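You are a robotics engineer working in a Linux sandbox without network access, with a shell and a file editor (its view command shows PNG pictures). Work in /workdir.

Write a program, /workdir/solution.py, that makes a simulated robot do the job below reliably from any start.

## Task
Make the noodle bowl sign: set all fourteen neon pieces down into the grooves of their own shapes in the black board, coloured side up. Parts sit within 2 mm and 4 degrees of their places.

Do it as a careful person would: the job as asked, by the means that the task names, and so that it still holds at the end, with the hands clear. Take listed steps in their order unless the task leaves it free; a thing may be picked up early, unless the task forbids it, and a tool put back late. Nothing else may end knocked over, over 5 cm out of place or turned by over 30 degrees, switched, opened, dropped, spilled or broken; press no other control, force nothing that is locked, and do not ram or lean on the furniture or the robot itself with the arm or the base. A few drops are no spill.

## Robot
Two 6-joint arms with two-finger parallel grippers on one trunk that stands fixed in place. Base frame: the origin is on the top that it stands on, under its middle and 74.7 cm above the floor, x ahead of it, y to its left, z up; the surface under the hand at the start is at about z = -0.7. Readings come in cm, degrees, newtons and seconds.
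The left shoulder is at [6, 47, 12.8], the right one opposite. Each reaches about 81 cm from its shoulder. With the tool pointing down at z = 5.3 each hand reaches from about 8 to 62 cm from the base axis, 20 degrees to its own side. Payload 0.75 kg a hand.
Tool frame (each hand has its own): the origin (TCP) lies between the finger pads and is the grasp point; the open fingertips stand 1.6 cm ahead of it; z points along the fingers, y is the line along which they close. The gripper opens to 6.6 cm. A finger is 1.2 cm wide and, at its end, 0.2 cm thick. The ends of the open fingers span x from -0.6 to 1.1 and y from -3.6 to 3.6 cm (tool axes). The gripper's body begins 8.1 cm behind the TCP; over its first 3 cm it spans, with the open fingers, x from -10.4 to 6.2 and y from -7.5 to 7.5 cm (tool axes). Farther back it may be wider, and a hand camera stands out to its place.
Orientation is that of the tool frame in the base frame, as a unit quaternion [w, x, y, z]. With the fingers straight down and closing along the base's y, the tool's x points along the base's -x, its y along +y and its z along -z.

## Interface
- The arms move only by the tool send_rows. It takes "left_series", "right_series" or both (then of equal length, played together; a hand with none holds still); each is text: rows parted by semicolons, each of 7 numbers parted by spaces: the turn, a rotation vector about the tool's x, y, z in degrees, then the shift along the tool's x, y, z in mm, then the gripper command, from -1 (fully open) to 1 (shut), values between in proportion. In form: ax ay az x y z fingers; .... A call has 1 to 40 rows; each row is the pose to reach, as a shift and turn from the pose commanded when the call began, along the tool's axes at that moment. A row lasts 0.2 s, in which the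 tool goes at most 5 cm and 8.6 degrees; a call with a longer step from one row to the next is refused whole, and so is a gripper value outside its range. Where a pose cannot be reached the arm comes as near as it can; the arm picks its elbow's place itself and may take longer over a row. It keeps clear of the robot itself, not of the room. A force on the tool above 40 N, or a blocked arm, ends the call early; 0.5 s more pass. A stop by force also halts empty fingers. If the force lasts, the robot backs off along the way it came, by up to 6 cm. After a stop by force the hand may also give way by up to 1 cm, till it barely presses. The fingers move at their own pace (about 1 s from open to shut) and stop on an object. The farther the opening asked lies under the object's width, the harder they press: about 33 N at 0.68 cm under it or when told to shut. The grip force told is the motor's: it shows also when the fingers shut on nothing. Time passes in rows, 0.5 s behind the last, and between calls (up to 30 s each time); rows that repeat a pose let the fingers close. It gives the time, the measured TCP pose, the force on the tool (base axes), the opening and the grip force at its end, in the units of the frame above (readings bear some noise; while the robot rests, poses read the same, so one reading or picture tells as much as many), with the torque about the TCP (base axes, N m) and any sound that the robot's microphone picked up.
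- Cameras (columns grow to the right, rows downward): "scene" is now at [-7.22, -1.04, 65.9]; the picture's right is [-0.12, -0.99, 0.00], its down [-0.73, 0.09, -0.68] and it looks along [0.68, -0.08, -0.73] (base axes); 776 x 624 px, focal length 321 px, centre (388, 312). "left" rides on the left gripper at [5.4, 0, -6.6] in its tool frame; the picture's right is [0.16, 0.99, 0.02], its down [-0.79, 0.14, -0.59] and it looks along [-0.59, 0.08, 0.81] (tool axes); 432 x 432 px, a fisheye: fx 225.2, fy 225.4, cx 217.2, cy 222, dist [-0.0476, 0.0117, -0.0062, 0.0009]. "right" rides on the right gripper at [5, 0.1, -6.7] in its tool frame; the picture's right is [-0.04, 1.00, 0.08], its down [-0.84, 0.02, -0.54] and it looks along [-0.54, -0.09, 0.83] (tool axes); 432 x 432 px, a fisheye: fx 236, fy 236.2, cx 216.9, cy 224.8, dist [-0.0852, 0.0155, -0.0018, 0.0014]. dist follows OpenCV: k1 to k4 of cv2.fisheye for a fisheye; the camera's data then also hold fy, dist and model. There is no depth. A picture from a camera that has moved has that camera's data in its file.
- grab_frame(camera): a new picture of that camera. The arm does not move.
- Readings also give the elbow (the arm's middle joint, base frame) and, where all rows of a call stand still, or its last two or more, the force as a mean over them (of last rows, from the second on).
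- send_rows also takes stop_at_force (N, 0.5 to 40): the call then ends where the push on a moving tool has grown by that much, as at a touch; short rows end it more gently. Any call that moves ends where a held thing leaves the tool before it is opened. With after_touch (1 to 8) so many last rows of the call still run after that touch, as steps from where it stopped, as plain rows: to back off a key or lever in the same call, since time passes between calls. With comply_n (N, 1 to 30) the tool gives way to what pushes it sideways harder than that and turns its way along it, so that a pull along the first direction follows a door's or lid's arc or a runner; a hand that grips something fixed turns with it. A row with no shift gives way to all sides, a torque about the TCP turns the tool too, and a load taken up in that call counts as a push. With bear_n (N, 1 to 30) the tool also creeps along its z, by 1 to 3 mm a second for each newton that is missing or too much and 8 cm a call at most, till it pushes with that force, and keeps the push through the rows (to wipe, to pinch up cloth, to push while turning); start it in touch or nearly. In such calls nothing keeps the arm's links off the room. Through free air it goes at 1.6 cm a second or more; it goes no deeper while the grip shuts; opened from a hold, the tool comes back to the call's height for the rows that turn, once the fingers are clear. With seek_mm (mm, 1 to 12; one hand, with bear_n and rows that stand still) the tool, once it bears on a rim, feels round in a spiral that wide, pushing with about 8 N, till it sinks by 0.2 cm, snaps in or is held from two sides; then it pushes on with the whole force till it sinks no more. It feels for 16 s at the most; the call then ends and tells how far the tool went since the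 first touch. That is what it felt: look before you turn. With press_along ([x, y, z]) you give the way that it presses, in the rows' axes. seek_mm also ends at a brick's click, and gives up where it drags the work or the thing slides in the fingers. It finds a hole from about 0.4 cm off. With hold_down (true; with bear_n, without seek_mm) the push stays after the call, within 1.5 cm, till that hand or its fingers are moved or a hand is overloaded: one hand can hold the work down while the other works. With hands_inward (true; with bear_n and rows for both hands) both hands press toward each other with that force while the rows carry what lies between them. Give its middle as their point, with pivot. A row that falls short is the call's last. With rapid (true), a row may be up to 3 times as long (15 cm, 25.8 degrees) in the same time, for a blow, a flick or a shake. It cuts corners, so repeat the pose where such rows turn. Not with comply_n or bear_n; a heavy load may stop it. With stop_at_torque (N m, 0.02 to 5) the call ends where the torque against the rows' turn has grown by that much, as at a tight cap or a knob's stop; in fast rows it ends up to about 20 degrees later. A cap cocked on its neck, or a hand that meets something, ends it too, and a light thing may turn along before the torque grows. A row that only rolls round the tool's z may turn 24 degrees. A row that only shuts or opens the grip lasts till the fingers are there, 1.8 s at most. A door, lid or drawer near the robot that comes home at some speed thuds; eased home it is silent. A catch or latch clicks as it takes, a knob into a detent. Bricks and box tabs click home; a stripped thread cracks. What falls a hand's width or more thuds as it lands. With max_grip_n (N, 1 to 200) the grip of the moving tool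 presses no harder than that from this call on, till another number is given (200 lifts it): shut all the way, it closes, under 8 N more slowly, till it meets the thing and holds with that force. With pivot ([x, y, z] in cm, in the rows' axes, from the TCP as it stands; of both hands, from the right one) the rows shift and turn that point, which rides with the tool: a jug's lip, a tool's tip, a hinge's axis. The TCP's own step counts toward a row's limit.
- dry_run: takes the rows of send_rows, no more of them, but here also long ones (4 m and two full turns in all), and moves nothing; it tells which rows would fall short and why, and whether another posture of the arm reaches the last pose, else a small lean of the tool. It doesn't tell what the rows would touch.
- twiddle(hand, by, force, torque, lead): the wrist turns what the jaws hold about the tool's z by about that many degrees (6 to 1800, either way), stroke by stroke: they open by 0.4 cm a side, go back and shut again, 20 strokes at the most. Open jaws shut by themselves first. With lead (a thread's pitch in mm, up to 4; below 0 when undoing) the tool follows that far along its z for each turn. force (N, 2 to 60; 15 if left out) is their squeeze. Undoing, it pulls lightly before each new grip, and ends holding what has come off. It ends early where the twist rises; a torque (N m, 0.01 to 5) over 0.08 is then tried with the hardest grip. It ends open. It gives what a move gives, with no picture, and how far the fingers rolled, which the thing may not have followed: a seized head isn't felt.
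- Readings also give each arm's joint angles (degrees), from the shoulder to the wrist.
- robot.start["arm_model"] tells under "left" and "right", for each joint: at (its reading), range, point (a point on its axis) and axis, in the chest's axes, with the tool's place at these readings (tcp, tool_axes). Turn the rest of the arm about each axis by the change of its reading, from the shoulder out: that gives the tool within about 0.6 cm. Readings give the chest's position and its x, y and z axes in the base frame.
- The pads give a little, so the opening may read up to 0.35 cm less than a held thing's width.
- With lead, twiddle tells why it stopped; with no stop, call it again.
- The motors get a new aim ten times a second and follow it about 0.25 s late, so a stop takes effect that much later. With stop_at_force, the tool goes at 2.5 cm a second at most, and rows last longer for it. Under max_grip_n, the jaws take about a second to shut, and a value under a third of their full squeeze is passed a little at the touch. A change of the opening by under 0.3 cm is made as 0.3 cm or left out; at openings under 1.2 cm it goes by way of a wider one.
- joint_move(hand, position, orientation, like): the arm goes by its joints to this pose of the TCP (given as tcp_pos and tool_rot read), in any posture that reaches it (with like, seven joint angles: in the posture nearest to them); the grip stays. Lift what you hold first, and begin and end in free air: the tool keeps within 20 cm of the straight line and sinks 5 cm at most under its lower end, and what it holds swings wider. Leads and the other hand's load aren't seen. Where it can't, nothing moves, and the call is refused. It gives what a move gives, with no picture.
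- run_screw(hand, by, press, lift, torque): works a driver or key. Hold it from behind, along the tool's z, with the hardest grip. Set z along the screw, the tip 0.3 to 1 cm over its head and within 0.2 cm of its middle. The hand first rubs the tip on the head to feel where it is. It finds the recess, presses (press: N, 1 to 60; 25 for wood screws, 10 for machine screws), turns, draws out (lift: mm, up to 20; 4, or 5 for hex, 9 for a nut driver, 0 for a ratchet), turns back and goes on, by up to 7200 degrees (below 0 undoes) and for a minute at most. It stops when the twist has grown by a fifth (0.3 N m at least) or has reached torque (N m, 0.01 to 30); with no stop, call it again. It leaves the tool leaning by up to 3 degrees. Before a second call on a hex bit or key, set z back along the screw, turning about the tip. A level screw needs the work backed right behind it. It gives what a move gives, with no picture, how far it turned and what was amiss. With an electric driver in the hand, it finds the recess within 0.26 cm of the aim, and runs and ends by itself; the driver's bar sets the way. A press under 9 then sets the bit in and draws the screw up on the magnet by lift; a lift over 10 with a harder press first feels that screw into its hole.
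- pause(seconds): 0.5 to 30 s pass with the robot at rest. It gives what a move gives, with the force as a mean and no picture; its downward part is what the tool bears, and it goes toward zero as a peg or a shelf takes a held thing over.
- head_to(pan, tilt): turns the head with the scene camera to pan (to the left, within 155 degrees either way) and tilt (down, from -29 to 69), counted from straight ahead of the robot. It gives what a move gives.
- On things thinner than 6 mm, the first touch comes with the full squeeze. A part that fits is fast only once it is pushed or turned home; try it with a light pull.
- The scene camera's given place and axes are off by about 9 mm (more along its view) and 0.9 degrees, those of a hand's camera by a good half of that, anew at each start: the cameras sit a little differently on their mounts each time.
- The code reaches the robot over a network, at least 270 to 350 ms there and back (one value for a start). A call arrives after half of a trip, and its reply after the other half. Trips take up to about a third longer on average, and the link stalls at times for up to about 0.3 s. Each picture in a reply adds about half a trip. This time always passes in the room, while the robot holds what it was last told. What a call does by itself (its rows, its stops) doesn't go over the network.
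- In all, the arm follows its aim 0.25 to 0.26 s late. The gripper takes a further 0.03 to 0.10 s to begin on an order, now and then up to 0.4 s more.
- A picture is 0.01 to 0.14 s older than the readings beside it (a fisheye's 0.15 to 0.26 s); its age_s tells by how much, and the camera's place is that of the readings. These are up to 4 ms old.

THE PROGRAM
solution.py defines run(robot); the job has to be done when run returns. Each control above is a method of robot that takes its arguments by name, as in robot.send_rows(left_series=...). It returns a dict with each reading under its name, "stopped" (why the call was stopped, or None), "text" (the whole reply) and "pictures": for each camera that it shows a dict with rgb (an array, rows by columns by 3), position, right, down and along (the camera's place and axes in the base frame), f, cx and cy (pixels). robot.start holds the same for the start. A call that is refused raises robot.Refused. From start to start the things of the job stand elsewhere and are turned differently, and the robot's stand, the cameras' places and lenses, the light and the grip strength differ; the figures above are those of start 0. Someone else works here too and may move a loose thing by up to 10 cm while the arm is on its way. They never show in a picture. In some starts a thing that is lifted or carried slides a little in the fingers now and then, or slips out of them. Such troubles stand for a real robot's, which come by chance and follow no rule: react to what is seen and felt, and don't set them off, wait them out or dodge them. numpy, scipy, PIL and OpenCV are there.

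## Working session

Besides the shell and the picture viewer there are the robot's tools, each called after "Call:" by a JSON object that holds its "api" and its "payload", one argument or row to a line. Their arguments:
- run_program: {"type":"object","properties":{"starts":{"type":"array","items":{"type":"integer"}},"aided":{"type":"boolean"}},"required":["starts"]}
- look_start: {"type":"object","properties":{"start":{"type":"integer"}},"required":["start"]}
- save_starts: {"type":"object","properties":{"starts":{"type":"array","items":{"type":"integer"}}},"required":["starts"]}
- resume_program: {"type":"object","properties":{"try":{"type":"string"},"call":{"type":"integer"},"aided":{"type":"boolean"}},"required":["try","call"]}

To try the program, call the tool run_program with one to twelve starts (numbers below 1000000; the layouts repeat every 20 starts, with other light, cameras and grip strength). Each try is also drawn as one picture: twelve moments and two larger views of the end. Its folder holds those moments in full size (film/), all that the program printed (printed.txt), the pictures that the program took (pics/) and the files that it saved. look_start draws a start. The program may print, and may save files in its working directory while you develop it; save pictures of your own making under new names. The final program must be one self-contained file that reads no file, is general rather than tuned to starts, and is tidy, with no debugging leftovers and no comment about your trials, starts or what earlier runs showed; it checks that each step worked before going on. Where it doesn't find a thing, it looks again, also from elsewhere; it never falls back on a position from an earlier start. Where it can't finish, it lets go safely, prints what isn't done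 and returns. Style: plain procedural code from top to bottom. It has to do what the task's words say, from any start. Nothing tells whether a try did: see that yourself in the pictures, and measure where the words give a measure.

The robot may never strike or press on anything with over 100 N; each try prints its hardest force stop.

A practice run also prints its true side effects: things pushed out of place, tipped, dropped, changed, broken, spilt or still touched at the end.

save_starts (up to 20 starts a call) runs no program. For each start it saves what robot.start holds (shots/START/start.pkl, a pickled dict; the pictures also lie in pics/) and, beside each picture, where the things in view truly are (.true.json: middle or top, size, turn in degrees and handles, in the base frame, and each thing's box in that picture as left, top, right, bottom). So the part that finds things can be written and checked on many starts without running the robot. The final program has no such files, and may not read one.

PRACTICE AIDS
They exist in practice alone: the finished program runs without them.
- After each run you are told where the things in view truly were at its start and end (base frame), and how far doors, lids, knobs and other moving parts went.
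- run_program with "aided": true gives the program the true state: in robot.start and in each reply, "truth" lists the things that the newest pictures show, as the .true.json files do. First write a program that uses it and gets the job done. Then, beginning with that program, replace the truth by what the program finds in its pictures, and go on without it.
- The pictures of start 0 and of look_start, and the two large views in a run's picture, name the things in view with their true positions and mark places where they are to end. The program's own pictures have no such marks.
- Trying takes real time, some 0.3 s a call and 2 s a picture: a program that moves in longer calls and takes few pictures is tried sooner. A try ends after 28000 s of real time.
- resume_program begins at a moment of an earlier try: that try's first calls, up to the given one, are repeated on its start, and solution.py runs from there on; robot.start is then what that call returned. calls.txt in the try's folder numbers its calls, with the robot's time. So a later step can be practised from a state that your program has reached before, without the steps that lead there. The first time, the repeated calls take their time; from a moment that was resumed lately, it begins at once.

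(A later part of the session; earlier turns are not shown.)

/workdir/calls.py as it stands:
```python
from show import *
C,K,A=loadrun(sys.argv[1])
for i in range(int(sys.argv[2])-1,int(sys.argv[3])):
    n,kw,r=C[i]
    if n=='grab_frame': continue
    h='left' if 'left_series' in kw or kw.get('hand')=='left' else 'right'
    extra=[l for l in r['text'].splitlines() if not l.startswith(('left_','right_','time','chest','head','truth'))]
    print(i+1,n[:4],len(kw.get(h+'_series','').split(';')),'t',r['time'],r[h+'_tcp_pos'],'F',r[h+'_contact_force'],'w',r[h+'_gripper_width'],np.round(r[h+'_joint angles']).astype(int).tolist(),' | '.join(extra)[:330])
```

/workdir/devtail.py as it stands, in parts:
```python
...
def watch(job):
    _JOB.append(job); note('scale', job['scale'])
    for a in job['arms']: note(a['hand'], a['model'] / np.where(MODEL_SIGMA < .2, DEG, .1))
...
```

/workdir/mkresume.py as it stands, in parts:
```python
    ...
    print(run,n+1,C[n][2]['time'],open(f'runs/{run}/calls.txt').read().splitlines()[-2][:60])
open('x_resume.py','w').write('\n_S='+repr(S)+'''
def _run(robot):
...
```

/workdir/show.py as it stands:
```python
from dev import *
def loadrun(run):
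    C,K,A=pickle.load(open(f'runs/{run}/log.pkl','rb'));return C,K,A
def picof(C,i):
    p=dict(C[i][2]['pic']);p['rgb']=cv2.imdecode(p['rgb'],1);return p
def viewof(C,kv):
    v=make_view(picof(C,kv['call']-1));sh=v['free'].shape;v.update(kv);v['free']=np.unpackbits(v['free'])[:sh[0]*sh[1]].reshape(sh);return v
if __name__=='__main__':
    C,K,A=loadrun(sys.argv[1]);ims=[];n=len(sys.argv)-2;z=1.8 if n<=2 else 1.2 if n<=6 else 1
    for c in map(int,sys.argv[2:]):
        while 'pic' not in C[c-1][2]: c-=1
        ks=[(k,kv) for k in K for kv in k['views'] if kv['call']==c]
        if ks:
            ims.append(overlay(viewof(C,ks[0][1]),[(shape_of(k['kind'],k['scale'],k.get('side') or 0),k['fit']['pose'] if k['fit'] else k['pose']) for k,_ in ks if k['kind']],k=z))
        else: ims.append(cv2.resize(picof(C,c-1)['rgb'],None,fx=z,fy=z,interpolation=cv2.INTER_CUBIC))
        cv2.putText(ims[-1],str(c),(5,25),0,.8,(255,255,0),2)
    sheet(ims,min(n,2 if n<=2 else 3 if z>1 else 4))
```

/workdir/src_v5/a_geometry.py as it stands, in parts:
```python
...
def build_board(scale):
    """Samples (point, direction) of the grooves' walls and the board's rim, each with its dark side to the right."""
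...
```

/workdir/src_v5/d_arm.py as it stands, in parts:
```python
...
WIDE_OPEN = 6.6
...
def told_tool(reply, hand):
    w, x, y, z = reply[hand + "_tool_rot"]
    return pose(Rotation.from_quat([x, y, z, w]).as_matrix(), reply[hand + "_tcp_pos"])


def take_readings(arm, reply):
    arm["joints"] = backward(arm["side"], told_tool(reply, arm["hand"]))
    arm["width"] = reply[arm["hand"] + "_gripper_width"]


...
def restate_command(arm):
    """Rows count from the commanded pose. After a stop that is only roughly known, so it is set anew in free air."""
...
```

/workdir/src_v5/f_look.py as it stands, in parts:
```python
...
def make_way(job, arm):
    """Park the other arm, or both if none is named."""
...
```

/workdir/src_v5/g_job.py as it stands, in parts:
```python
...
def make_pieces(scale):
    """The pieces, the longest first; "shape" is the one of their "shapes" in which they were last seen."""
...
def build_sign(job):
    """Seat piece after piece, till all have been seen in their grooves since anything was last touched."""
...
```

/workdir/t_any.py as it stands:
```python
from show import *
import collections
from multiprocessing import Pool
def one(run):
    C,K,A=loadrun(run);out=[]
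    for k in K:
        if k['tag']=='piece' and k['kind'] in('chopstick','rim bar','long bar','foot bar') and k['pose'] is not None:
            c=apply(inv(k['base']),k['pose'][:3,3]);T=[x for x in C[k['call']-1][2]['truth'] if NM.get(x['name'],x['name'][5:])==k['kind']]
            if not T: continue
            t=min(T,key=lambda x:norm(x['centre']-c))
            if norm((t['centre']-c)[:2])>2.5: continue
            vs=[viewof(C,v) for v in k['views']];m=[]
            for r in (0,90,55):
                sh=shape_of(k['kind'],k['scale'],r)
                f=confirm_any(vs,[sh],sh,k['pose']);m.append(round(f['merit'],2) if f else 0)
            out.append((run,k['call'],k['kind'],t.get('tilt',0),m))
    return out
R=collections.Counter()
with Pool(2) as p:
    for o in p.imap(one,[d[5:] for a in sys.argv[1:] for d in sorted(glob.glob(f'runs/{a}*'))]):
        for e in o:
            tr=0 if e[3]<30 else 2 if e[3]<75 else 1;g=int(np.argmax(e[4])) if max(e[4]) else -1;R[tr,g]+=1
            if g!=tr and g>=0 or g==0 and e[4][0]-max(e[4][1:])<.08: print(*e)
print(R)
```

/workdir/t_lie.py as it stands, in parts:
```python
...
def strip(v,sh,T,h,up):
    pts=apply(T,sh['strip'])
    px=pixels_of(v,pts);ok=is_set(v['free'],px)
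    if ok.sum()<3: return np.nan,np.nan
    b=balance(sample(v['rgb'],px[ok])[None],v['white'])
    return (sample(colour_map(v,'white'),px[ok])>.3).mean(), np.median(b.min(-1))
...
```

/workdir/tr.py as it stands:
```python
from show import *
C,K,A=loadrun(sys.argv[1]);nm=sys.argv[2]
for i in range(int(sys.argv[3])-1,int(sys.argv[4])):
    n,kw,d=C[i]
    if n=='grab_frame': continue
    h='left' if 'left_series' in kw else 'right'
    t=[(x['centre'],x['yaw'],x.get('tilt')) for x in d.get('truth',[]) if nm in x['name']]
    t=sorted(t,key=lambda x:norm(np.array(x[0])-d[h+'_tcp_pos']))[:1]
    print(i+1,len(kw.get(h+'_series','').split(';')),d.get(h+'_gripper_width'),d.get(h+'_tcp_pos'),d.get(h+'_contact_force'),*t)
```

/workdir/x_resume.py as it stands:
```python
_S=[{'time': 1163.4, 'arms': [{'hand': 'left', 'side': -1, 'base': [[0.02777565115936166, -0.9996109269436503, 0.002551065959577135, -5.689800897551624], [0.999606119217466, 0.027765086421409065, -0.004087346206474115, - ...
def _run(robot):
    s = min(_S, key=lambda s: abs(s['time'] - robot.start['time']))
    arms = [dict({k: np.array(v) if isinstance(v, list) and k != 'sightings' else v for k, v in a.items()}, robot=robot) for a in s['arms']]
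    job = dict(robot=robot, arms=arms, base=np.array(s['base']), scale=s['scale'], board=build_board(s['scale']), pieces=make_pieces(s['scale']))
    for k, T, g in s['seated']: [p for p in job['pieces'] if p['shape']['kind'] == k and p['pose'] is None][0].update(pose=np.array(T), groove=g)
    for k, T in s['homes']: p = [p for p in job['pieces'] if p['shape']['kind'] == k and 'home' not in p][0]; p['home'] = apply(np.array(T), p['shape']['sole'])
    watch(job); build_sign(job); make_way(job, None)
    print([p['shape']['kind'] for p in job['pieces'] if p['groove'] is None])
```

```bash
cd /workdir && for r in 124 137 138; do echo "## $r"; awk '/=====/{p=($0~/long bar/)} p' runs/025_start$r/notes.txt | grep -v "  off\|aimed\|UNCONF\|found" | cut -c1-150 | head -48; grep "off long" runs/025_start$r/notes.txt | head -5; done
```

```text
## 124
203 ===== long bar right  3 0.5 tilt 0 0 lean 0 [43.3 -4.1 -0.7]
205 close True 215 1.0 0.8 1.0 [ 1.4  0.1 -1.3  0.0  0.0 -0.0]
213 shut 1.17 [ 1.1 -0.4  0.9  0.0  0.0  0.1]
215 held 158 1.0 [ 1.6  0.2  0.1  0.1  0.3 -0.2] [2.6 0.1 0.4 3.0 0.4 0.0]
215 track 307 0.98 [-0.1  0.4  0.4  0.0 -0.0  0.0]
217 held 158 0.99 [ 0.6  0.0  0.2  0.0  0.2 -0.0] [2.6 0.1 0.4 3.0 0.4 0.0]
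217 track 166 1.0 [-0.1  0.0  0.7  0.0 -0.0 -0.1]
220 WIGGLE [-0.4  0.4 -3.2 -0.1  0.1 -0.1]
221 press [-0.2  0.6 -3.4  0.1 -0.3 -0.0]
222 WIGGLE [-0.4  0.6 -3.2 -0.1  0.2  0.2]
223 press [-0.2  1.0 -3.4  0.3 -0.3  0.1]
224 WIGGLE [-0.8  0.5 -3.4 -0.1  0.2 -0.0]
225 press [-0.5  0.5 -3.5 -0.0 -0.2 -0.0]
232 track 1934 0.99 [ 0.3 -0.1 -0.1  0.0 -0.0  0.1]
232 NOT SEATED
236 track 1850 1.0 [-0.6 -0.1  0.0  0.1  0.0  0.0]
236 ===== long bar right  3 0.5 tilt 0 0 lean 2 [ 8.3 -0.4 -0.1]
238 close True 218 1.0 0.81 1.0 [ 0.9 -0.4 -1.5 -0.0 -0.1 -0.0]
246 shut 1.17 [-0.7  0.1  0.8  0.1 -0.0  0.2]
248 held 152 1.0 [-2.7 -0.1 -0.1 -0.2 -0.8  0.1] [2.9 0.1 0.5 3.0 0.4 0.1]
248 track 332 0.97 [ 0.6  0.1  0.8  0.1 -0.1  0.1]
250 held 152 0.98 [-1.3  0.0 -0.2 -0.2 -0.1 -0.0] [2.7 0.1 0.5 2.9 0.4 0.0]
250 track 177 0.98 [ 0.2  0.1  1.1 -0.0 -0.0 -0.2]
253 WIGGLE [-0.2  0.1 -3.1 -0.0 -0.1  0.1]
254 press [-0.3 -0.0 -3.5  0.2 -0.3 -0.0]
255 WIGGLE [-2.8 -0.1 -4.6 -0.2  0.4  0.1]
256 press [-3.1 -0.5 -6.2 -0.0  0.0  0.2]
263 track 1873 1.0 [-0.5 -0.6 -0.1  0.1 -0.0  0.1]
232   off long bar 3 [3.5 1.6 8.2] 1
236   off long bar 3 [4.2 1.2 8.7] 2
263   off long bar 3 [0.6 1.3 2.1] 0
343   off long bar 3 [ 0.9 -0.9  0.7] 0
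514   off long bar 3 [ 0.6 -0.4 -0.3] 0
## 137
151 ===== long bar right  3 0.5 tilt 0 0 lean 0 [42.0 -1.2 -0.8]
153 close True 221 1.0 0.81 1.0 [ 3.2 -0.1 -0.9  0.0  0.0  0.0]
162 shut 1.19 [ 0.3  0.1  0.1  0.0 -0.1  0.0]
164 held 165 1.0 [ 1.9  0.5  0.2 -0.2  0.4 -0.3] [2.6 0.1 0.5 3.0 0.4 0.0]
164 track 342 1.0 [ 0.1  0.0  0.4  0.0 -0.0  0.0]
166 held 166 1.0 [ 0.6  0.0 -0.1 -0.0 -0.1 -0.0] [2.6 0.1 0.5 3.0 0.4 0.0]
166 track 245 1.0 [-0.3 -0.7  0.5 -0.0 -0.0  0.1]
169 WIGGLE [-1.4  0.0 -3.7 -0.3  0.2 -0.0]
170 press [-0.7  0.5 -3.8  0.4 -0.3 -0.0]
177 track 1957 1.0 [ 0.0  0.2  0.1 -0.0 -0.1 -0.1]
177 NOT SEATED
181 track 1905 1.0 [-0.1  0.3  0.0  0.0  0.1 -0.1]
181 ===== long bar right  3 0.5 tilt 0 0 lean 1 [ 8.4 -0.7 -0.2]
183 close True 223 1.0 0.82 1.0 [ 0.6 -0.3 -1.2  0.0 -0.0 -0.0]
189 shut 1.19 [-0.5  0.5  1.0 -0.1 -0.2  0.0]
191 held 165 1.0 [-3.1 -0.4 -0.3  0.3 -0.6 -0.0] [2.7 0.1 0.5 3.0 0.4 0.0]
191 track 418 1.0 [ 0.4  0.0  0.6 -0.0  0.0 -0.0]
193 held 168 0.99 [-1.0  0.0 -0.0  0.1 -0.0 -0.0] [2.6 0.1 0.5 2.9 0.4 0.0]
193 track 326 0.99 [ 0.1 -0.0  0.8 -0.0  0.0 -0.0]
196 WIGGLE [ 0.4 -0.2 -2.5 -0.2  0.2 -0.1]
197 press [ 1.4  0.5 -3.1  0.2 -0.3  0.0]
198 WIGGLE [-1.7  0.1 -3.3 -0.3  0.5  0.1]
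199 press [-1.6  0.2 -3.5  0.1 -0.1  0.0]
200 WIGGLE [-2.3  0.6 -5.2 -0.3  0.6  0.3]
201 press [-2.8  0.4 -6.2 -0.1  0.0  0.1]
208 track 1947 1.0 [-0.5  0.1  0.1  0.0  0.0  0.1]
177   off long bar 3 [8.3 2.4 8.6] 1
181   off long bar 3 [6.5 1.2 8.3] 1
208   off long bar 3 [1.0 1.2 2.2] 0
264   off long bar 3 [0.2 0.0 0.9] 0
511   off long bar 3 [ 0.9 -0.8 -0.5] 0
## 138
395 ===== long bar right  3 0.5 tilt 0 0 lean 0 [42.8 -0.9 -0.8]
397 close True 224 1.0 0.8 1.0 [ 1.8  0.3 -1.8  0.0  0.1 -0.1]
405 shut 1.2 [-0.0 -0.0  0.5 -0.2  0.1  0.1]
407 held 164 1.0 [ 2.3  0.4 -0.1 -0.1  0.1  0.1] [2.7 0.1 0.5 3.0 0.4 0.0]
407 track 368 1.0 [-0.3 -0.1  0.9  0.1  0.0  0.1]
409 held 163 1.0 [ 1.2  0.0 -0.2 -0.1  0.1 -0.0] [2.7 0.1 0.5 3.0 0.4 0.0]
409 track 264 1.0 [-0.2 -0.2  0.9  0.0  0.0 -0.0]
412 WIGGLE [-2.3 -0.3 -3.8 -0.1  0.2  0.2]
413 press [-2.3  0.2 -3.9  0.4 -0.1  0.1]
420 track 1918 0.99 [ 0.5  0.3  0.4 -0.0  0.1  0.1]
420 NOT SEATED
424 track 1714 0.98 [ 0.1  0.3  0.6  0.1  0.2 -0.1]
424 ===== long bar right  3 0.5 tilt 0 0 lean 2 [ 8.7 -0.8 -0.3]
426 close True 226 1.0 0.82 1.0 [ 0.2 -0.0 -0.7  0.0 -0.1 -0.1]
434 shut 1.2 [-1.2  0.2  1.9 -0.4 -0.2 -0.1]
436 held 161 1.0 [-2.7 -0.3  0.3  0.1 -0.5 -0.0] [2.7 0.2 0.5 2.9 0.4 0.0]
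436 track 375 0.99 [ 0.3 -0.1  1.0 -0.0  0.0 -0.2]
438 held 163 1.0 [-1.3  0.0 -0.1  0.0 -0.1 -0.0] [2.6 0.2 0.5 2.9 0.4 0.0]
438 track 251 1.0 [-0.1  0.1  1.1 -0.0  0.1 -0.1]
441 WIGGLE [-0.4 -0.2 -3.1 -0.3  0.0  0.2]
442 press [-0.2  0.5 -3.3  0.3 -0.3  0.2]
443 WIGGLE [-2.5 -0.2 -4.0 -0.5  0.2  0.1]
444 press [-3.3 -0.7 -6.1  0.0 -0.1  0.1]
451 track 1796 0.91 [-13.8  -0.6   0.4   0.0   0.2   0.1]
451 NOT SEATED
455 track 1721 0.95 [-0.1 -0.0  0.6 -0.0  0.2 -0.0]
455 ===== long bar right FALLEN None 1.9 tilt 0 13 lean 0 [ 9.2 -0.1 -0.1]
457 close True 233 1.0 0.83 1.0 [-1.8  0.1  1.2 -0.1 -0.2 -0.0]
465 shut 2.12 [ 0.2  0.7  1.9  0.6  0.1 -0.0]
473 stood 2.8 [ 1.0 -1.7  7.9 -1.3  0.9  0.8]
480 track 1758 0.93 [ 0.4 -0.3  0.3 -0.0  0.2  0.1]
480 NOT RIGHTED
484 track 1596 0.91 [-0.0  0.0  0.5 -0.1  0.1 -0.0]
484 ===== long bar right FALLEN None 4.4 tilt -11 -22 lean 0 [7.4 0.6 0.0]
486 close True 212 0.96 0.78 1.0 [-1.5 -0.4 -0.3  0.0 -0.2 -0.1]
496 shut 2.0 [ 0.5 -0.5 -1.2 -0.7 -0.3  0.2]
503 stood 2.64 [ 1.1 -4.4  6.3 -0.7  0.5  0.9]
510 track 1500 0.91 [ 0.1  0.0  0.6 -0.1  0.1  0.0]
510 NOT RIGHTED
591 ===== long bar right FALLEN None 1.5 tilt 11 22 lean 0 [ 7.6  0.6 -0.0]
593 close True 248 1.0 0.88 1.0 [ 1.6  0.3 -0.2  0.0  0.0 -0.0]
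603 shut 2.04 [-0.1  0.4 -1.4  0.7  0.4  0.3]
611 stood 2.68 [-2.5  4.3  4.9 -0.3  0.5  0.2]
618 NOT RIGHTED
622 ===== long bar right FALLEN None 1.1 tilt 0 22 lean 0 [38.9 -1.5 -0.8]
624 close True 158 0.7 0.81 1.0 [ 0.4 -0.2 -0.4  0.1  0.0 -0.1]
632 shut 2.12 [-0.6 -0.6  2.9  0.1 -0.2  0.0]
639 stood 2.8 [-0.1  0.3  2.3 -0.8  0.6  0.1]
420   off long bar 3 [9.3 0.2 7.4] 1
424   off long bar 3 [ 7.7 -0.2  8.1] 2
671   off long bar 3 [ 7.0 -0.5  6.5] 1
675   off long bar 3 [ 5.8 -1.5  6.4] 2
701   off long bar 3 [ 1.9 -0.5  0.6] 0
```

```bash
cd /workdir && python3 calls.py 025_start138 442 450 | cut -c1-260; python3 tr.py 025_start138 "long bar" 436 452 | cut -c1-200;  python3 tr.py 025_start138 "board" 436 452 | cut -c1-200
```

```text
442 send 17 t 924.1 [38.32, -7.42, 2.9] F [6.1, 8.4, 5.4] w 1.2 [52, 36, 0, 74, -4, 68, -123] right joints allow a turn about the tool's z of: [290.0, -50.0]
443 send 17 t 928.3 [38.11, -7.43, 2.82] F [6.7, 8.5, -3.3] w 1.2 [52, 37, 0, 74, -4, 69, -123] right joints allow a turn about the tool's z of: [290.0, -50.0]
444 send 17 t 932.5 [38.01, -7.49, 2.61] F [-3.4, -3.1, -1.6] w 1.2 [52, 36, 0, 75, -4, 68, -123] right joints allow a turn about the tool's z of: [290.0, -50.0]
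445 send 2 t 933.7 [38.0, -7.51, 2.61] F [0.8, -0.4, 0.6] w 1.2 [52, 36, 0, 75, -4, 68, -123] right joints allow a turn about the tool's z of: [290.0, -50.0]
446 send 3 t 935.4 [38.03, -7.63, 2.61] F [-0.9, -1.3, 1.7] w 2.6 [52, 36, 0, 75, -4, 68, -123] right joints allow a turn about the tool's z of: [290.0, -50.0]
447 send 5 t 937.2 [37.66, -7.46, 5.04] F [-0.2, 1.2, -6.4] w 2.6 [53, 35, 0, 73, -4, 72, -123] right joints allow a turn about the tool's z of: [290.0, -50.0]
448 send 10 t 940.0 [36.41, -5.2, 21.98] F [-9.7, -16.4, -8.2] w 6.6 [58, 39, 0, 32, -11, 110, -120] right joints allow a turn about the tool's z of: [290.0, -50.0]
450 send 9 t 943.1 [35.4, -15.18, 19.92] F [5.0, 7.4, 1.6] w 6.6 [44, 1, 0, 98, 8, 61, -136] right joints allow a turn about the tool's z of: [310.0, -30.0]
437 5 1.2 [37.96, -7.57, 3.87] [-4.1, -6.0, 1.0] ([38.5, -8.1, 2.9], 172.0, 0)
439 2 1.2 [38.22, -7.41, 3.19] [-6.6, -6.8, 2.2] ([38.8, -8.0, 2.2], 172.0, 0)
440 2 1.2 [38.54, -7.58, 3.44] [0.0, 0.1, -5.7] ([39.1, -8.2, 2.5], 172.0, 0)
441 17 1.2 [38.31, -7.47, 2.91] [7.9, 10.9, 0.2] ([38.9, -8.0, 2.0], 172.0, 1)
442 17 1.2 [38.32, -7.42, 2.9] [6.1, 8.4, 5.4] ([38.9, -8.0, 2.0], 172.0, 1)
443 17 1.2 [38.11, -7.43, 2.82] [6.7, 8.5, -3.3] ([38.7, -8.0, 1.8], 172.0, 1)
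444 17 1.2 [38.01, -7.49, 2.61] [-3.4, -3.1, -1.6] ([38.6, -8.0, 1.6], 172.0, 0)
445 2 1.2 [38.0, -7.51, 2.61] [0.8, -0.4, 0.6] ([38.6, -8.1, 1.6], 172.0, 0)
446 3 2.6 [38.03, -7.63, 2.61] [-0.9, -1.3, 1.7] ([38.6, -8.1, 1.6], 172.0, 0)
447 5 2.6 [37.66, -7.46, 5.04] [-0.2, 1.2, -6.4] ([38.6, -6.9, 1.7], 172.0, 52)
448 10 6.6 [36.41, -5.2, 21.98] [-9.7, -16.4, -8.2] ([38.6, -6.9, 1.7], 172.0, 52)
450 9 6.6 [35.4, -15.18, 19.92] [5.0, 7.4, 1.6] ([38.6, -6.9, 1.7], 172.0, 52)
452 9 6.6 [36.37, -5.01, 22.15] [-9.1, -14.1, -6.1] ([38.6, -6.9, 1.7], 172.0, 52)
437 5 1.2 [37.96, -7.57, 3.87] [-4.1, -6.0, 1.0] ([39.8, 0.6, 0.6], -98.0, 0)
439 2 1.2 [38.22, -7.41, 3.19] [-6.6, -6.8, 2.2] ([39.8, 0.6, 0.6], -98.0, 0)
440 2 1.2 [38.54, -7.58, 3.44] [0.0, 0.1, -5.7] ([39.8, 0.6, 0.6], -98.0, 0)
441 17 1.2 [38.31, -7.47, 2.91] [7.9, 10.9, 0.2] ([39.8, 0.6, 0.6], -98.0, 0)
442 17 1.2 [38.32, -7.42, 2.9] [6.1, 8.4, 5.4] ([39.8, 0.6, 0.6], -98.0, 0)
443 17 1.2 [38.11, -7.43, 2.82] [6.7, 8.5, -3.3] ([39.8, 0.6, 0.6], -98.0, 0)
444 17 1.2 [38.01, -7.49, 2.61] [-3.4, -3.1, -1.6] ([39.8, 0.6, 0.6], -98.0, 0)
445 2 1.2 [38.0, -7.51, 2.61] [0.8, -0.4, 0.6] ([39.8, 0.6, 0.6], -98.0, 0)
446 3 2.6 [38.03, -7.63, 2.61] [-0.9, -1.3, 1.7] ([39.8, 0.6, 0.6], -98.0, 0)
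447 5 2.6 [37.66, -7.46, 5.04] [-0.2, 1.2, -6.4] ([39.9, 1.9, 0.6], -98.0, 0)
448 10 6.6 [36.41, -5.2, 21.98] [-9.7, -16.4, -8.2] ([39.9, 1.9, 0.6], -98.0, 0)
450 9 6.6 [35.4, -15.18, 19.92] [5.0, 7.4, 1.6] ([39.9, 1.9, 0.6], -98.0, 0)
452 9 6.6 [36.37, -5.01, 22.15] [-9.1, -14.1, -6.1] ([39.9, 1.9, 0.6], -98.0, 0)
```

```bash
cd /workdir && cat > an_bias.py <<'E'
import re,glob,sys,numpy as np,collections
np.set_printoptions(precision=1,suppress=True,linewidth=200)
D=collections.defaultdict(list)
def vec(l,k=0): return np.array(re.findall(r'\[(.*?)\]',l)[k].split(),float)
for d in sorted(sum((glob.glob(f'runs/{a}*') for a in sys.argv[1:]),[])):
    for b in open(d+'/notes.txt').read().split('=====')[1:]:
        L=b.splitlines();k=re.split(' left| right',L[0])[0].strip()
        c=[vec(l) for l in L if ' close True' in l];h=[vec(l) for l in L if ' held ' in l and 'STOP' not in l];hd=[vec(l,1) for l in L if ' held ' in l and 'STOP' not in l];p=[vec(l) for l in L if ' press ' in l]
        if c and len(h)==2 and p and p[-1][2]<-4.5 and 'NOT SEATED' not in b: D[k].append([c[0],h[0],h[1],p[-1],hd[0]])
for k,v in D.items():
    v=np.array(v);print('%-12s'%k,len(v),end=' ')
    for a,n in ((0,'x'),(1,'y')):
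        rms=lambda e:np.sqrt((e**2).mean())
        c,h1,h2,p,dd=v[:,:,a].T
        print('| %s doubt %.1f err now %.1f  -h2 %.1f  -held %.1f  -all %.1f  -close %.1f'%(n,dd.mean(),rms(p),rms(p-h2),rms(p-h1-h2),rms(p-h1-h2-c),rms(p-c)),end=' ')
    print()
E
python3 an_bias.py 021 022 025
```

```text
accent hook  24 | x doubt 0.4 err now 0.6  -h2 0.6  -held 0.7  -all 0.9  -close 0.7 | y doubt 0.3 err now 0.6  -h2 0.6  -held 0.8  -all 0.8  -close 0.6 
rim bar      26 | x doubt 2.3 err now 1.0  -h2 1.0  -held 0.9  -all 0.6  -close 0.8 | y doubt 0.1 err now 0.6  -h2 0.6  -held 0.6  -all 0.6  -close 0.6 
chopstick    51 | x doubt 0.8 err now 0.8  -h2 0.7  -held 0.6  -all 0.5  -close 0.7 | y doubt 0.1 err now 0.5  -h2 0.5  -held 0.6  -all 0.6  -close 0.5 
long bar     29 | x doubt 3.0 err now 1.4  -h2 1.3  -held 1.3  -all 1.1  -close 1.7 | y doubt 0.1 err now 0.5  -h2 0.5  -held 0.6  -all 0.6  -close 0.5 
letter P     23 | x doubt 0.2 err now 0.4  -h2 0.4  -held 0.3  -all 0.4  -close 0.4 | y doubt 0.1 err now 0.6  -h2 0.6  -held 0.5  -all 0.5  -close 0.6 
steam wave   42 | x doubt 0.6 err now 0.6  -h2 0.6  -held 0.7  -all 0.8  -close 0.7 | y doubt 0.5 err now 0.6  -h2 0.7  -held 0.8  -all 0.8  -close 0.6 
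foot bar     26 | x doubt 0.3 err now 0.7  -h2 0.7  -held 0.8  -all 0.8  -close 0.7 | y doubt 0.2 err now 0.4  -h2 0.4  -held 0.5  -all 0.7  -close 0.5 
zigzag       29 | x doubt 0.2 err now 0.4  -h2 0.4  -held 0.5  -all 0.6  -close 0.5 | y doubt 0.2 err now 0.4  -h2 0.4  -held 0.5  -all 0.6  -close 0.5 
letter H     11 | x doubt 0.1 err now 0.5  -h2 0.5  -held 0.5  -all 0.5  -close 0.6 | y doubt 0.2 err now 0.4  -h2 0.3  -held 0.4  -all 0.5  -close 0.4 
letter O     9 | x doubt 0.2 err now 0.5  -h2 0.5  -held 0.4  -all 0.5  -close 0.5 | y doubt 0.2 err now 0.5  -h2 0.5  -held 0.4  -all 0.5  -close 0.6 
bowl arc     14 | x doubt 0.7 err now 0.6  -h2 0.6  -held 0.9  -all 0.8  -close 0.6 | y doubt 0.1 err now 0.4  -h2 0.4  -held 0.5  -all 0.7  -close 0.5 
```

```bash
cd /workdir && python3 - <<'E'
from show import *
C,K,A=loadrun('025_start138')
for i in (445,446,447):
    n,kw,d=C[i-1];print(i,kw);print(d['text'][:900]);print()
print([ (i+1,c[0],'pic' in c[2], [x['centre'] for x in c[2]['truth'] if 'board' in x['name']]) for i,c in enumerate(C) if 443<i<450])
E
```

```text
445 {'right_series': '0.112 0.135 -0.289 -1.458 -1.210 -0.238 1.000;0.112 0.135 -0.289 -1.458 -1.210 -0.238 1.000'}
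time: 933.7
left_tcp_pos: [29.47, 57.12, 21.86]
left_tool_rot: [-0.001, 0.983, -0.183, -0.01]
left_contact_force: [5.0, 0.5, 1.9]
left_torque: [0.05, -0.1, 0.0]
left_gripper_width: 6.6
left_gripper_force: 0.1
left_joint angles: [-22.8, -19.0, 0.0, 111.4, -0.6, 88.4, 136.0]
left_elbow: [2.2, 45.4, 43.11]
right_tcp_pos: [38.0, -7.51, 2.61]
right_tool_rot: [0.013, 0.999, -0.027, 0.03]
right_contact_force: [0.8, -0.4, 0.6]
right_torque: [0.08, 0.06, 0.07]
right_gripper_width: 1.2
right_gripper_force: 33.6
right_joint angles: [52.4, 36.3, 0.0, 75.0, -4.0, 67.9, -123.1]
right_elbow: [19.81, -29.1, 33.4]
right joints allow a turn about the tool's z of: [290.0, -50.0]
chest position: [0.01, 0.0, 12.81]
chest axes: [[1.0, 0.0, 0.0], [0.0, 1.0, 0.0], [0.0, 0.0, 1.0]]
head pan, tilt: [0.0, 52.1]

446 {'right_series': '-0.000 -0.000 0.000 -0.000 0.000 0.000 0.213;-0.000 -0.000 0.000 -0.000 0.000 0.000 0.213;-0.000 -0.000 0.000 -0.000 0.000 0.000 0.213', 'max_grip_n': 200}
time: 935.4
left_tcp_pos: [29.47, 57.12, 21.86]
left_tool_rot: [-0.001, 0.983, -0.183, -0.01]
left_contact_force: [4.5, 0.2, 1.8]
left_mean force: [4.17, 0.71, 1.41]
left_torque: [0.0, -0.09, -0.05]
left_gripper_width: 6.6
left_gripper_force: 0.0
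left_joint angles: [-22.8, -19.0, 0.0, 111.4, -0.6, 88.4, 136.0]
left_elbow: [2.2, 45.4, 43.11]
right_tcp_pos: [38.03, -7.63, 2.61]
right_tool_rot: [0.016, 0.999, -0.026, 0.03]
right_contact_force: [-0.9, -1.3, 1.7]
right_mean force: [0.19, -1.12, 1.62]
right_torque: [-0.09, 0.05, 0.06]
right_gripper_width: 2.6
right_gripper_force: 0.0
right_joint angles: [52.4, 36.3, 0.0, 75.0, -4.3, 68.2, -123.1]
right_elbow: [19.81, -29.1, 33.4]
right joints allow a turn about the tool's z of: [290.0, -50.0]
chest position: [0.01, 0.0, 12.81]
chest axes: [[1.0, 0.0, 0.0], [0.0, 1.0, 0.0], [0.0, 0.0, 1.0]]
head pan, tilt: [0.0, 52.1]

447 {'right_series': '0.599 0.820 -0.048 3.124 -1.641 -15.615 0.213;0.590 0.834 -0.004 3.398 -1.539 -20.620 0.213;0.581 0.847 0.040 3.671 -1.438 -25.625 0.213;0.573 0.860 0.085 3.942 -1.336 -30.630 0.213;0.565 0.872 0.131 4.211 -1.235 -35.634 0.213'}
time: 937.2
left_tcp_pos: [29.46, 57.12, 21.86]
left_tool_rot: [-0.001, 0.983, -0.183, -0.01]
left_contact_force: [3.4, 1.1, 1.9]
left_torque: [0.03, -0.08, -0.02]
left_gripper_width: 6.6
left_gripper_force: 0.1
left_joint angles: [-22.8, -19.0, 0.0, 111.4, -0.6, 88.4, 136.0]
left_elbow: [2.2, 45.4, 43.11]
right_tcp_pos: [37.66, -7.46, 5.04]
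right_tool_rot: [0.017, 0.999, -0.025, 0.028]
right_contact_force: [-0.2, 1.2, -6.4]
right_torque: [0.14, -0.03, -0.12]
right_gripper_width: 2.6
right_gripper_force: 0.0
right_joint angles: [52.8, 34.6, 0.0, 73.1, -4.0, 71.9, -123.1]
right_elbow: [19.29, -29.5, 34.09]
right joints allow a turn about the tool's z of: [290.0, -50.0]
chest position: [0.01, 0.0, 12.81]
chest axes: [[1.0, 0.0, 0.0], [0.0, 1.0, 0.0], [0.0, 0.0, 1.0]]
head pan, tilt: [0.0, 52.1]

[(445, 'send_rows', False, [[39.8, 0.6, 0.6]]), (446, 'send_rows', False, [[39.8, 0.6, 0.6]]), (447, 'send_rows', False, [[39.9, 1.9, 0.6]]), (448, 'send_rows', False, [[39.9, 1.9, 0.6]]), (449, 'grab_frame', True, [[39.9, 1.9, 0.6]]), (450, 'send_rows', False, [[39.9, 1.9, 0.6]])]
```

```bash
cd /workdir && python3 - <<'E'
from show import *
C,K,A=loadrun('025_start138')
a,b=C[445][2]['truth'],C[446][2]['truth']
for x,y in zip(a,b): print(x['name'],x['centre'],y['centre'],x.get('yaw'),y.get('yaw'),y.get('tilt'))
a,b=C[437][2]['truth'],C[450][2]['truth']
print()
for y in b: print(y['name'],y['centre'],y.get('yaw'),y.get('tilt'))
E
cat moved.py; python3 show.py 025_start138 438 449
```

```text
grooved sign board [39.8, 0.6, 0.6] [39.9, 1.9, 0.6] -98.0 -98.0 0
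neon bowl arc [33.0, 9.1, 1.6] [33.2, 10.6, 1.6] -97.0 -98.0 0
neon rim bar [36.1, -37.2, 1.4] [36.1, -37.2, 1.4] 175.0 175.0 0
neon foot bar [26.1, 10.0, 1.6] [26.3, 11.4, 1.6] -98.0 -98.0 0
neon zigzag [35.5, 8.8, 1.6] [35.6, 10.2, 1.6] -98.0 -99.0 0
neon steam wave [48.9, 7.5, 1.6] [49.1, 8.8, 1.6] 82.0 82.0 0
neon steam wave [50.1, 16.1, 1.6] [50.3, 17.4, 1.6] -98.0 -97.0 0
neon steam wave [52.0, 11.4, 1.6] [52.1, 12.8, 1.6] -98.0 -98.0 0
neon chopstick bar [49.3, 0.9, 1.6] [49.4, 2.6, 1.7] 150.0 150.0 50
neon chopstick bar [47.9, -2.5, 1.6] [48.0, -1.1, 1.6] 145.0 145.0 0
neon long bar [38.6, -8.1, 1.6] [38.6, -6.9, 1.7] 172.0 172.0 52
neon letter p [45.3, -27.5, 1.4] [45.3, -27.5, 1.4] 178.0 178.0 0
neon letter h [39.6, -14.6, 1.6] [39.8, -13.2, 1.6] 82.0 82.0 0
neon letter o [25.3, -27.0, 1.4] [25.3, -27.0, 1.4] -79.0 -79.0 0
neon accent hook [32.5, -13.1, 1.6] [32.6, -11.7, 1.6] -98.0 -97.0 0
white jumper plug [33.1, 57.0, 1.0] [33.1, 57.0, 1.0] -88.0 -88.0 87

grooved sign board [39.9, 1.9, 0.6] -98.0 0
neon bowl arc [33.2, 10.6, 1.6] -98.0 0
neon rim bar [36.1, -37.2, 1.4] 175.0 0
neon foot bar [26.3, 11.4, 1.6] -98.0 0
neon zigzag [35.6, 10.2, 1.6] -99.0 0
neon steam wave [49.1, 8.8, 1.6] 82.0 0
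neon steam wave [50.3, 17.4, 1.6] -97.0 0
neon steam wave [52.1, 12.8, 1.6] -98.0 0
neon chopstick bar [49.4, 2.6, 1.7] 150.0 50
neon chopstick bar [48.0, -1.1, 1.6] 145.0 0
neon long bar [38.6, -6.9, 1.7] 172.0 52
neon letter p [45.3, -27.5, 1.4] 178.0 0
neon letter h [39.8, -13.2, 1.6] 82.0 0
neon letter o [25.3, -27.0, 1.4] -79.0 0
neon accent hook [32.6, -11.7, 1.6] -97.0 0
white jumper plug [33.1, 57.0, 1.0] -88.0 87
from show import *
for d in sorted(sum((glob.glob(f'runs/{a}*') for a in sys.argv[1:]),[])):
    N=open(d+'/notes.txt').read().splitlines();C,K,A=loadrun(d[5:]);st=int(d.split('start')[1])
    s,t=load(st);first=[x for x in t]
    mv=[(int(l.split()[0]),l.split('===== ')[1]) for l in N if '=====' in l]
    shut=[int(l.split()[0]) for l in N if ' shut ' in l]
    touched={}
    for c in shut:
        m=[m for cc,m in mv if cc<=c][-1];touched.setdefault(' '.join(m.split(' left')[0].split(' right')[0].split()),c)
    out={}
    for i,c in enumerate(C):
        if 'pic' not in c[2]: continue
        for x in c[2].get('truth',[]):
            n=x['name'];k=NM.get(n,n[5:]);F=[y for y in first if y['name']==n]
            if not F or i>=touched.get(k,1e9): continue
            y=min(F,key=lambda y:norm(np.subtract(y['centre'],x['centre'])));dd=norm(np.subtract(y['centre'],x['centre']))
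            if dd>.8 and n not in out: out[n]='%d %s d%.1f yaw%.0f %s->%s'%(i,n,dd,x.get('yaw',0)-y.get('yaw',0),y['centre'],x['centre'])
    print(d[5:],' | '.join(out.values())[:300])
```

View /workdir/v/m.png

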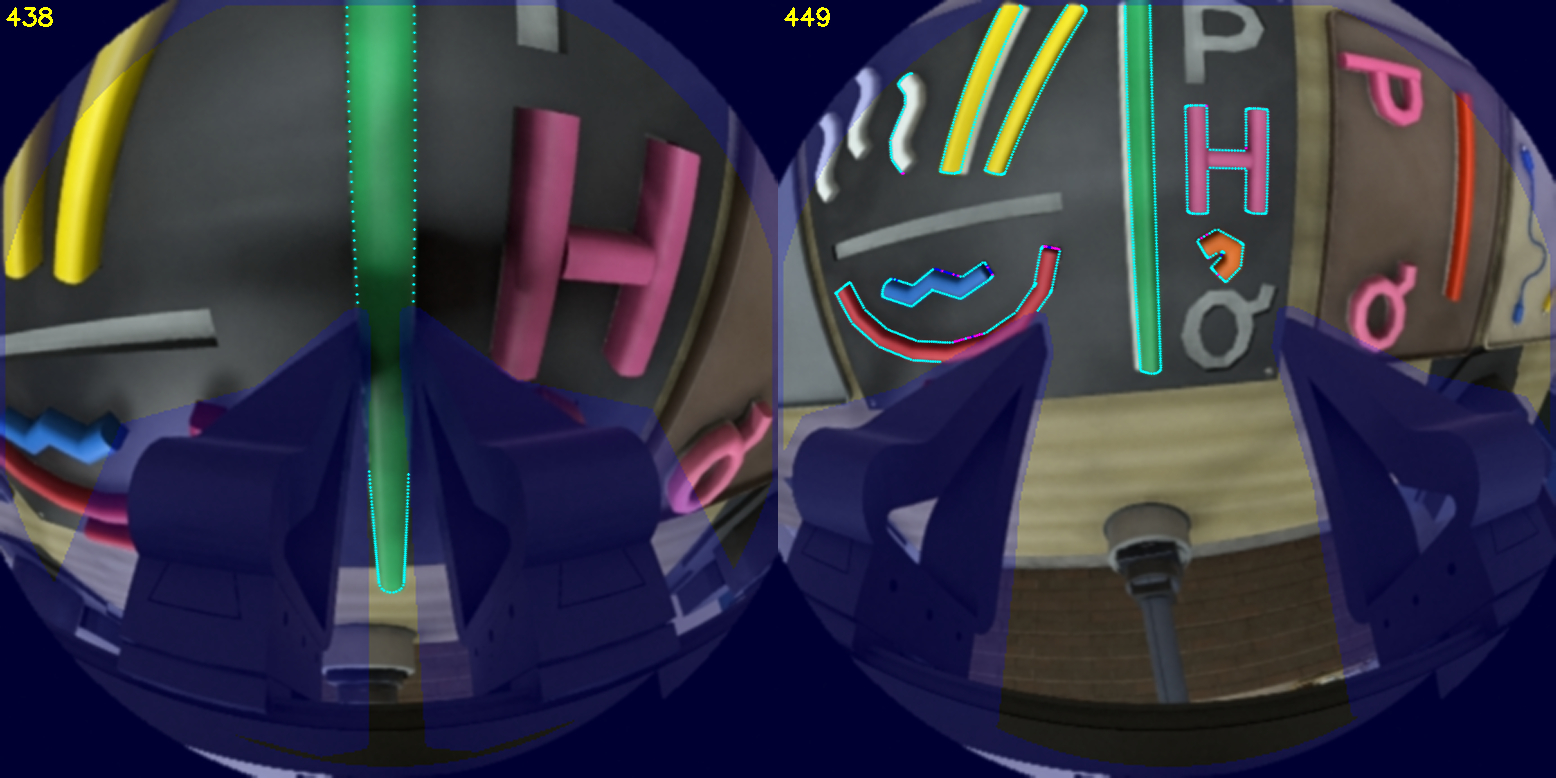

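```bash
cd /workdir && cat > an_depth.py <<'E'
import re,glob,sys,numpy as np,collections
D=collections.defaultdict(list)
def vec(l,k=0): return np.array(re.findall(r'\[(.*?)\]',l)[k].split(),float)
for d in sorted(sum((glob.glob(f'runs/{a}*') for a in sys.argv[1:]),[])):
    for b in open(d+'/notes.txt').read().split('=====')[1:]:
        L=b.splitlines();k=re.split(' left| right',L[0])[0].strip();p=[vec(l) for l in L if ' press ' in l or 'WIGGLE' in l]
        if p: D[k,'NOT SEATED' in b].append(-p[-1][2])
for k,v in sorted(D.items()): print(k,len(v),np.sort(v)[:8] if not k[1] else np.sort(v))
E
python3 an_depth.py 021 022 025
cat > mkresume2.py <<'E'
"""mkresume2.py run@call ... : resume in free air after that call"""
from show import *
S=[]
for arg in sys.argv[1:]:
    run,n=arg.split('@');n=int(n)
    C,K,A=loadrun(run);k=[k for k in K if k['tag']=='look' and k['call']<=n+1][-1]
    S.append(dict(time=C[n-1][2]['time'],arms=[{x:a[x].tolist() for x in ('model','mount','white')} for a in A],base=k['base'].tolist(),scale=float(k['scale']),
      pieces=[(T if T is None else T.tolist(),g,r,h if h is None else h[::2].round(1).tolist()) for (kk,T,g),r,h in zip(k['others'],k['sides'],k['homes'])]))
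    print(run,n,C[n-1][0])
open('x_resume.py','w').write('\n_S='+repr(S)+'''
def _run(robot):
    s = min(_S, key=lambda s: abs(s['time'] - robot.start['time']))
    arms = []
    for hand, a in zip(('left', 'right'), s['arms']):
        arm = dict({k: np.array(v) for k, v in a.items()}, robot=robot, hand=hand, side=1 if hand == 'right' else -1, base=np.array(s['base']), command=told_tool(robot.start, hand), adrift=True, lead=np.zeros(6), opening=WIDE_OPEN, parked=False, sightings=[None] * 10)
        take_readings(arm, robot.start); restate_command(arm); arms.append(arm)
    job = dict(robot=robot, arms=arms, base=np.array(s['base']), scale=s['scale'], board=build_board(s['scale']), pieces=make_pieces(s['scale']))
    for p, (T, g, r, h) in zip(job['pieces'], s['pieces']):
        p.update(pose=T and np.array(T), groove=g, shape=[x for x in p['shapes'] if x['roll'] == r][0])
        if h: p['home'] = np.array(h)
    watch(job); build_sign(job); make_way(job, None)
    print([p['shape']['kind'] for p in job['pieces'] if p['groove'] is None])
''')
E
awk '/=====/{p=($0~/FALLEN/ && $0~/chop/)} p' runs/025_start138/notes.txt | grep -v "  off\|aimed\|UNCONF\|found" | cut -c1-150
```

```text
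('accent hook', False) 30 [3.6 4.1 4.2 4.3 4.4 4.5 4.6 4.7]
('bowl arc', False) 29 [2.4 3.7 4.  4.  4.  4.1 4.2 4.2]
('bowl arc', True) 1 [4.9]
('chopstick', False) 60 [3.6 3.8 4.2 4.2 4.2 4.3 4.3 4.5]
('chopstick', True) 2 [3.  5.5]
('foot bar', False) 30 [4.4 4.5 4.5 4.5 4.6 4.6 4.7 4.7]
('letter H', False) 30 [2.8 3.4 3.8 3.8 4.  4.  4.1 4.1]
('letter O', False) 30 [2.9 3.1 3.5 3.6 3.8 3.9 3.9 4. ]
('letter P', False) 30 [3.3 3.4 3.6 3.7 3.8 3.9 4.  4.6]
('long bar', False) 30 [3.8 4.7 5.  5.  5.1 5.2 5.4 5.5]
('long bar', True) 10 [2.2 3.  3.5 3.5 3.7 3.8 3.8 3.8 3.9 6.1]
('rim bar', False) 30 [3.7 4.2 4.3 4.4 4.6 4.6 4.6 4.8]
('steam wave', False) 89 [-0.1  0.4  1.   1.2  3.3  3.4  3.6  3.6]
('steam wave', True) 1 [1.2]
('zigzag', False) 30 [4.5 4.6 4.6 4.7 4.7 4.8 4.9 4.9]
```

```bash
cd /workdir && awk '$1>=449 && $1<=545' runs/025_start138/notes.txt | grep -v "aimed\|track" | grep "chop\|shut\|close\|WIG\|press\|=====" | cut -c1-150; python3 tr.py 025_start138 "chopstick" 447 520 | cut -c1-200 | awk 'NR%6==0'
```

```text
451   off chopstick 5 [ 0.8 -0.4  0.1] 0
451   off chopstick 4 [ 4.6 -0.6 -0.5] 0
455   off chopstick 5 [ 0.7 -0.1  0.6] 0
455   off chopstick 4 [ 4.6 -0.5  0.1] 0
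455 ===== long bar right FALLEN None 1.9 tilt 0 13 lean 0 [ 9.2 -0.1 -0.1]
457 close True 233 1.0 0.83 1.0 [-1.8  0.1  1.2 -0.1 -0.2 -0.0]
465 shut 2.12 [ 0.2  0.7  1.9  0.6  0.1 -0.0]
480   off chopstick 5 [ 0.6 -0.5  0.7] 1
480   off chopstick 4 [ 2.6  7.5 10.0] 1
484   off chopstick 5 [ 0.7 -0.6  1.8] 1
484   off chopstick 4 [ 2.5  7.7 11.1] 1
484 ===== long bar right FALLEN None 4.4 tilt -11 -22 lean 0 [7.4 0.6 0.0]
486 close True 212 0.96 0.78 1.0 [-1.5 -0.4 -0.3  0.0 -0.2 -0.1]
496 shut 2.0 [ 0.5 -0.5 -1.2 -0.7 -0.3  0.2]
510   off chopstick 5 [ 0.7 -0.3  1.6] 1
510   off chopstick 4 [ 2.1  8.6 11.0] 1
514 ===== letter O right  12 1.4 tilt 0 0 lean 0 [ 30.0 -10.9  -0.8]
516 close True 203 1.0 0.92 1.0 [ 0.1  0.3  0.2 -0.0 -0.0 -0.1]
520 shut 1.2 [-0.4  1.2  0.7  0.1  0.1  0.2]
527 WIGGLE [ 0.4 -0.6 -3.1  0.0  0.0 -0.1]
528 press [ 0.3 -0.8 -5.0  0.2  0.1 -0.0]
539 ===== rim bar right  1 1.6 tilt 30 0 lean 0 [39.3  1.7 -0.7]
541 close True 216 1.0 1.0 1.0 [-0.2  0.2 -1.4 -0.0 -0.1 -0.1]
545 shut 1.2 [ 0.6 -0.7  0.8  0.1  0.2  0.0]
456 11 6.6 [38.59, -5.18, 5.94] [0.5, -0.2, 2.6] ([48.0, -1.1, 1.6], 145.0, 0)
463 2 3.52 [38.25, -5.87, 3.05] [-9.0, -13.2, 1.1] ([48.0, -1.1, 1.6], 145.0, 0)
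469 10 2.12 [38.59, -7.63, 2.7] [0.0, 0.6, 7.7] ([48.0, -1.1, 1.6], 145.0, 0)
475 3 3.28 [38.37, -7.88, 3.34] [2.7, 4.3, 1.7] ([48.0, -1.1, 1.6], 145.0, 0)
485 9 6.56 [39.84, -3.55, 6.26] [1.3, 1.7, 0.4] ([48.0, -1.1, 1.6], 145.0, 0)
492 2 3.56 [39.95, -4.56, 3.65] [-1.2, -1.8, 0.8] ([48.0, -1.1, 1.6], 145.0, 0)
498 15 2.0 [38.41, -8.05, 5.47] [7.1, 8.2, -5.3] ([48.0, -1.1, 1.6], 145.0, 0)
504 2 2.6 [38.14, -8.48, 3.45] [1.2, 1.6, 0.7] ([48.0, -1.1, 1.6], 145.0, 0)
513 8 6.6 [25.46, -29.54, 12.72] [5.0, 5.5, 1.6] ([48.0, -1.1, 1.6], 145.0, 0)
```

```bash
cd /workdir && awk '$1>=701' runs/025_start138/notes.txt | grep -v "track" | grep "chopstick 4\|check\|aimed\|shut\|close\|WIG\|press\|=====\|held" | cut -c1-150
```

```text
701 aimed
701   off chopstick 4 [ 4.7 -0.6 -0.4] 0
701 check chopstick
706 aimed
710 aimed
710   off chopstick 4 [4.6 2.5 2.5] 0
710 ===== chopstick left  4 2.1 tilt 35 0 lean 0 [-2.2  9.3 -0.4]
712 close False 68 0.48 1.0 1.0 [-2.1 -1.3 -0.0  0.0  0.0 -0.0]
721 shut 1.16 [ 0.1  3.7 -1.4 -0.3  0.0 -0.3]
723 held 88 0.98 [-1.5 -0.0 -0.7  0.0 -1.9 -0.1] [1.1 0.2 0.9 2.9 1.4 0.1]
725 held 90 0.99 [ 0.4 -0.0 -0.3  0.0  0.4 -0.0] [1.0 0.2 0.8 2.9 1.2 0.1]
728 WIGGLE [-0.0 -1.0 -4.5 -0.0 -0.3  0.0]
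729 press [-0.7 -0.1 -5.1  0.4  0.1 -0.0]
736 aimed
736   off chopstick 4 [ 0.1 -0.5 -0.2] 0
736 check letter H
741 aimed
741 check letter O
745 aimed
745 check bowl arc
750 aimed
750   off chopstick 4 [ 1.2 -1.0  1.9] 1
```

```bash
cd /workdir && sed -i 's/if g!=tr and g>=0 or/if g!=tr and g>=0 or tr==2 or/' t_any.py && python3 t_any.py 025; python3 show.py 025_start138 708 710 453 455
```

```text
025_start120 458 chopstick 0 [0, 0, 0.83]
025_start138 451 long bar 52 [0.8, 0, 0.9]
025_start138 451 chopstick 50 [0.99, 0, 0.9]
025_start138 455 long bar 52 [0.78, 0, 0.9]
025_start138 455 chopstick 50 [1.0, 0, 0.9]
025_start138 480 chopstick 52 [0.8, 0, 0.9]
025_start138 484 chopstick 52 [0.81, 0, 0.89]
025_start138 510 chopstick 52 [0.79, 0, 0.89]
025_start138 587 chopstick 52 [0.75, 0, 0.83]
025_start138 591 chopstick 52 [1.0, 0, 0.89]
025_start138 671 chopstick 52 [0.79, 0, 0.89]
025_start138 675 chopstick 52 [1.0, 0, 0.9]
025_start138 701 chopstick 52 [0.98, 0, 0.9]
025_start138 706 chopstick 52 [0.85, 0, 0.87]
025_start138 710 chopstick 52 [0.91, 0, 0.9]
Counter({(0, 0): 490, (2, 2): 8, (1, 1): 8, (0, -1): 7, (2, 0): 6, (0, 2): 1})
```

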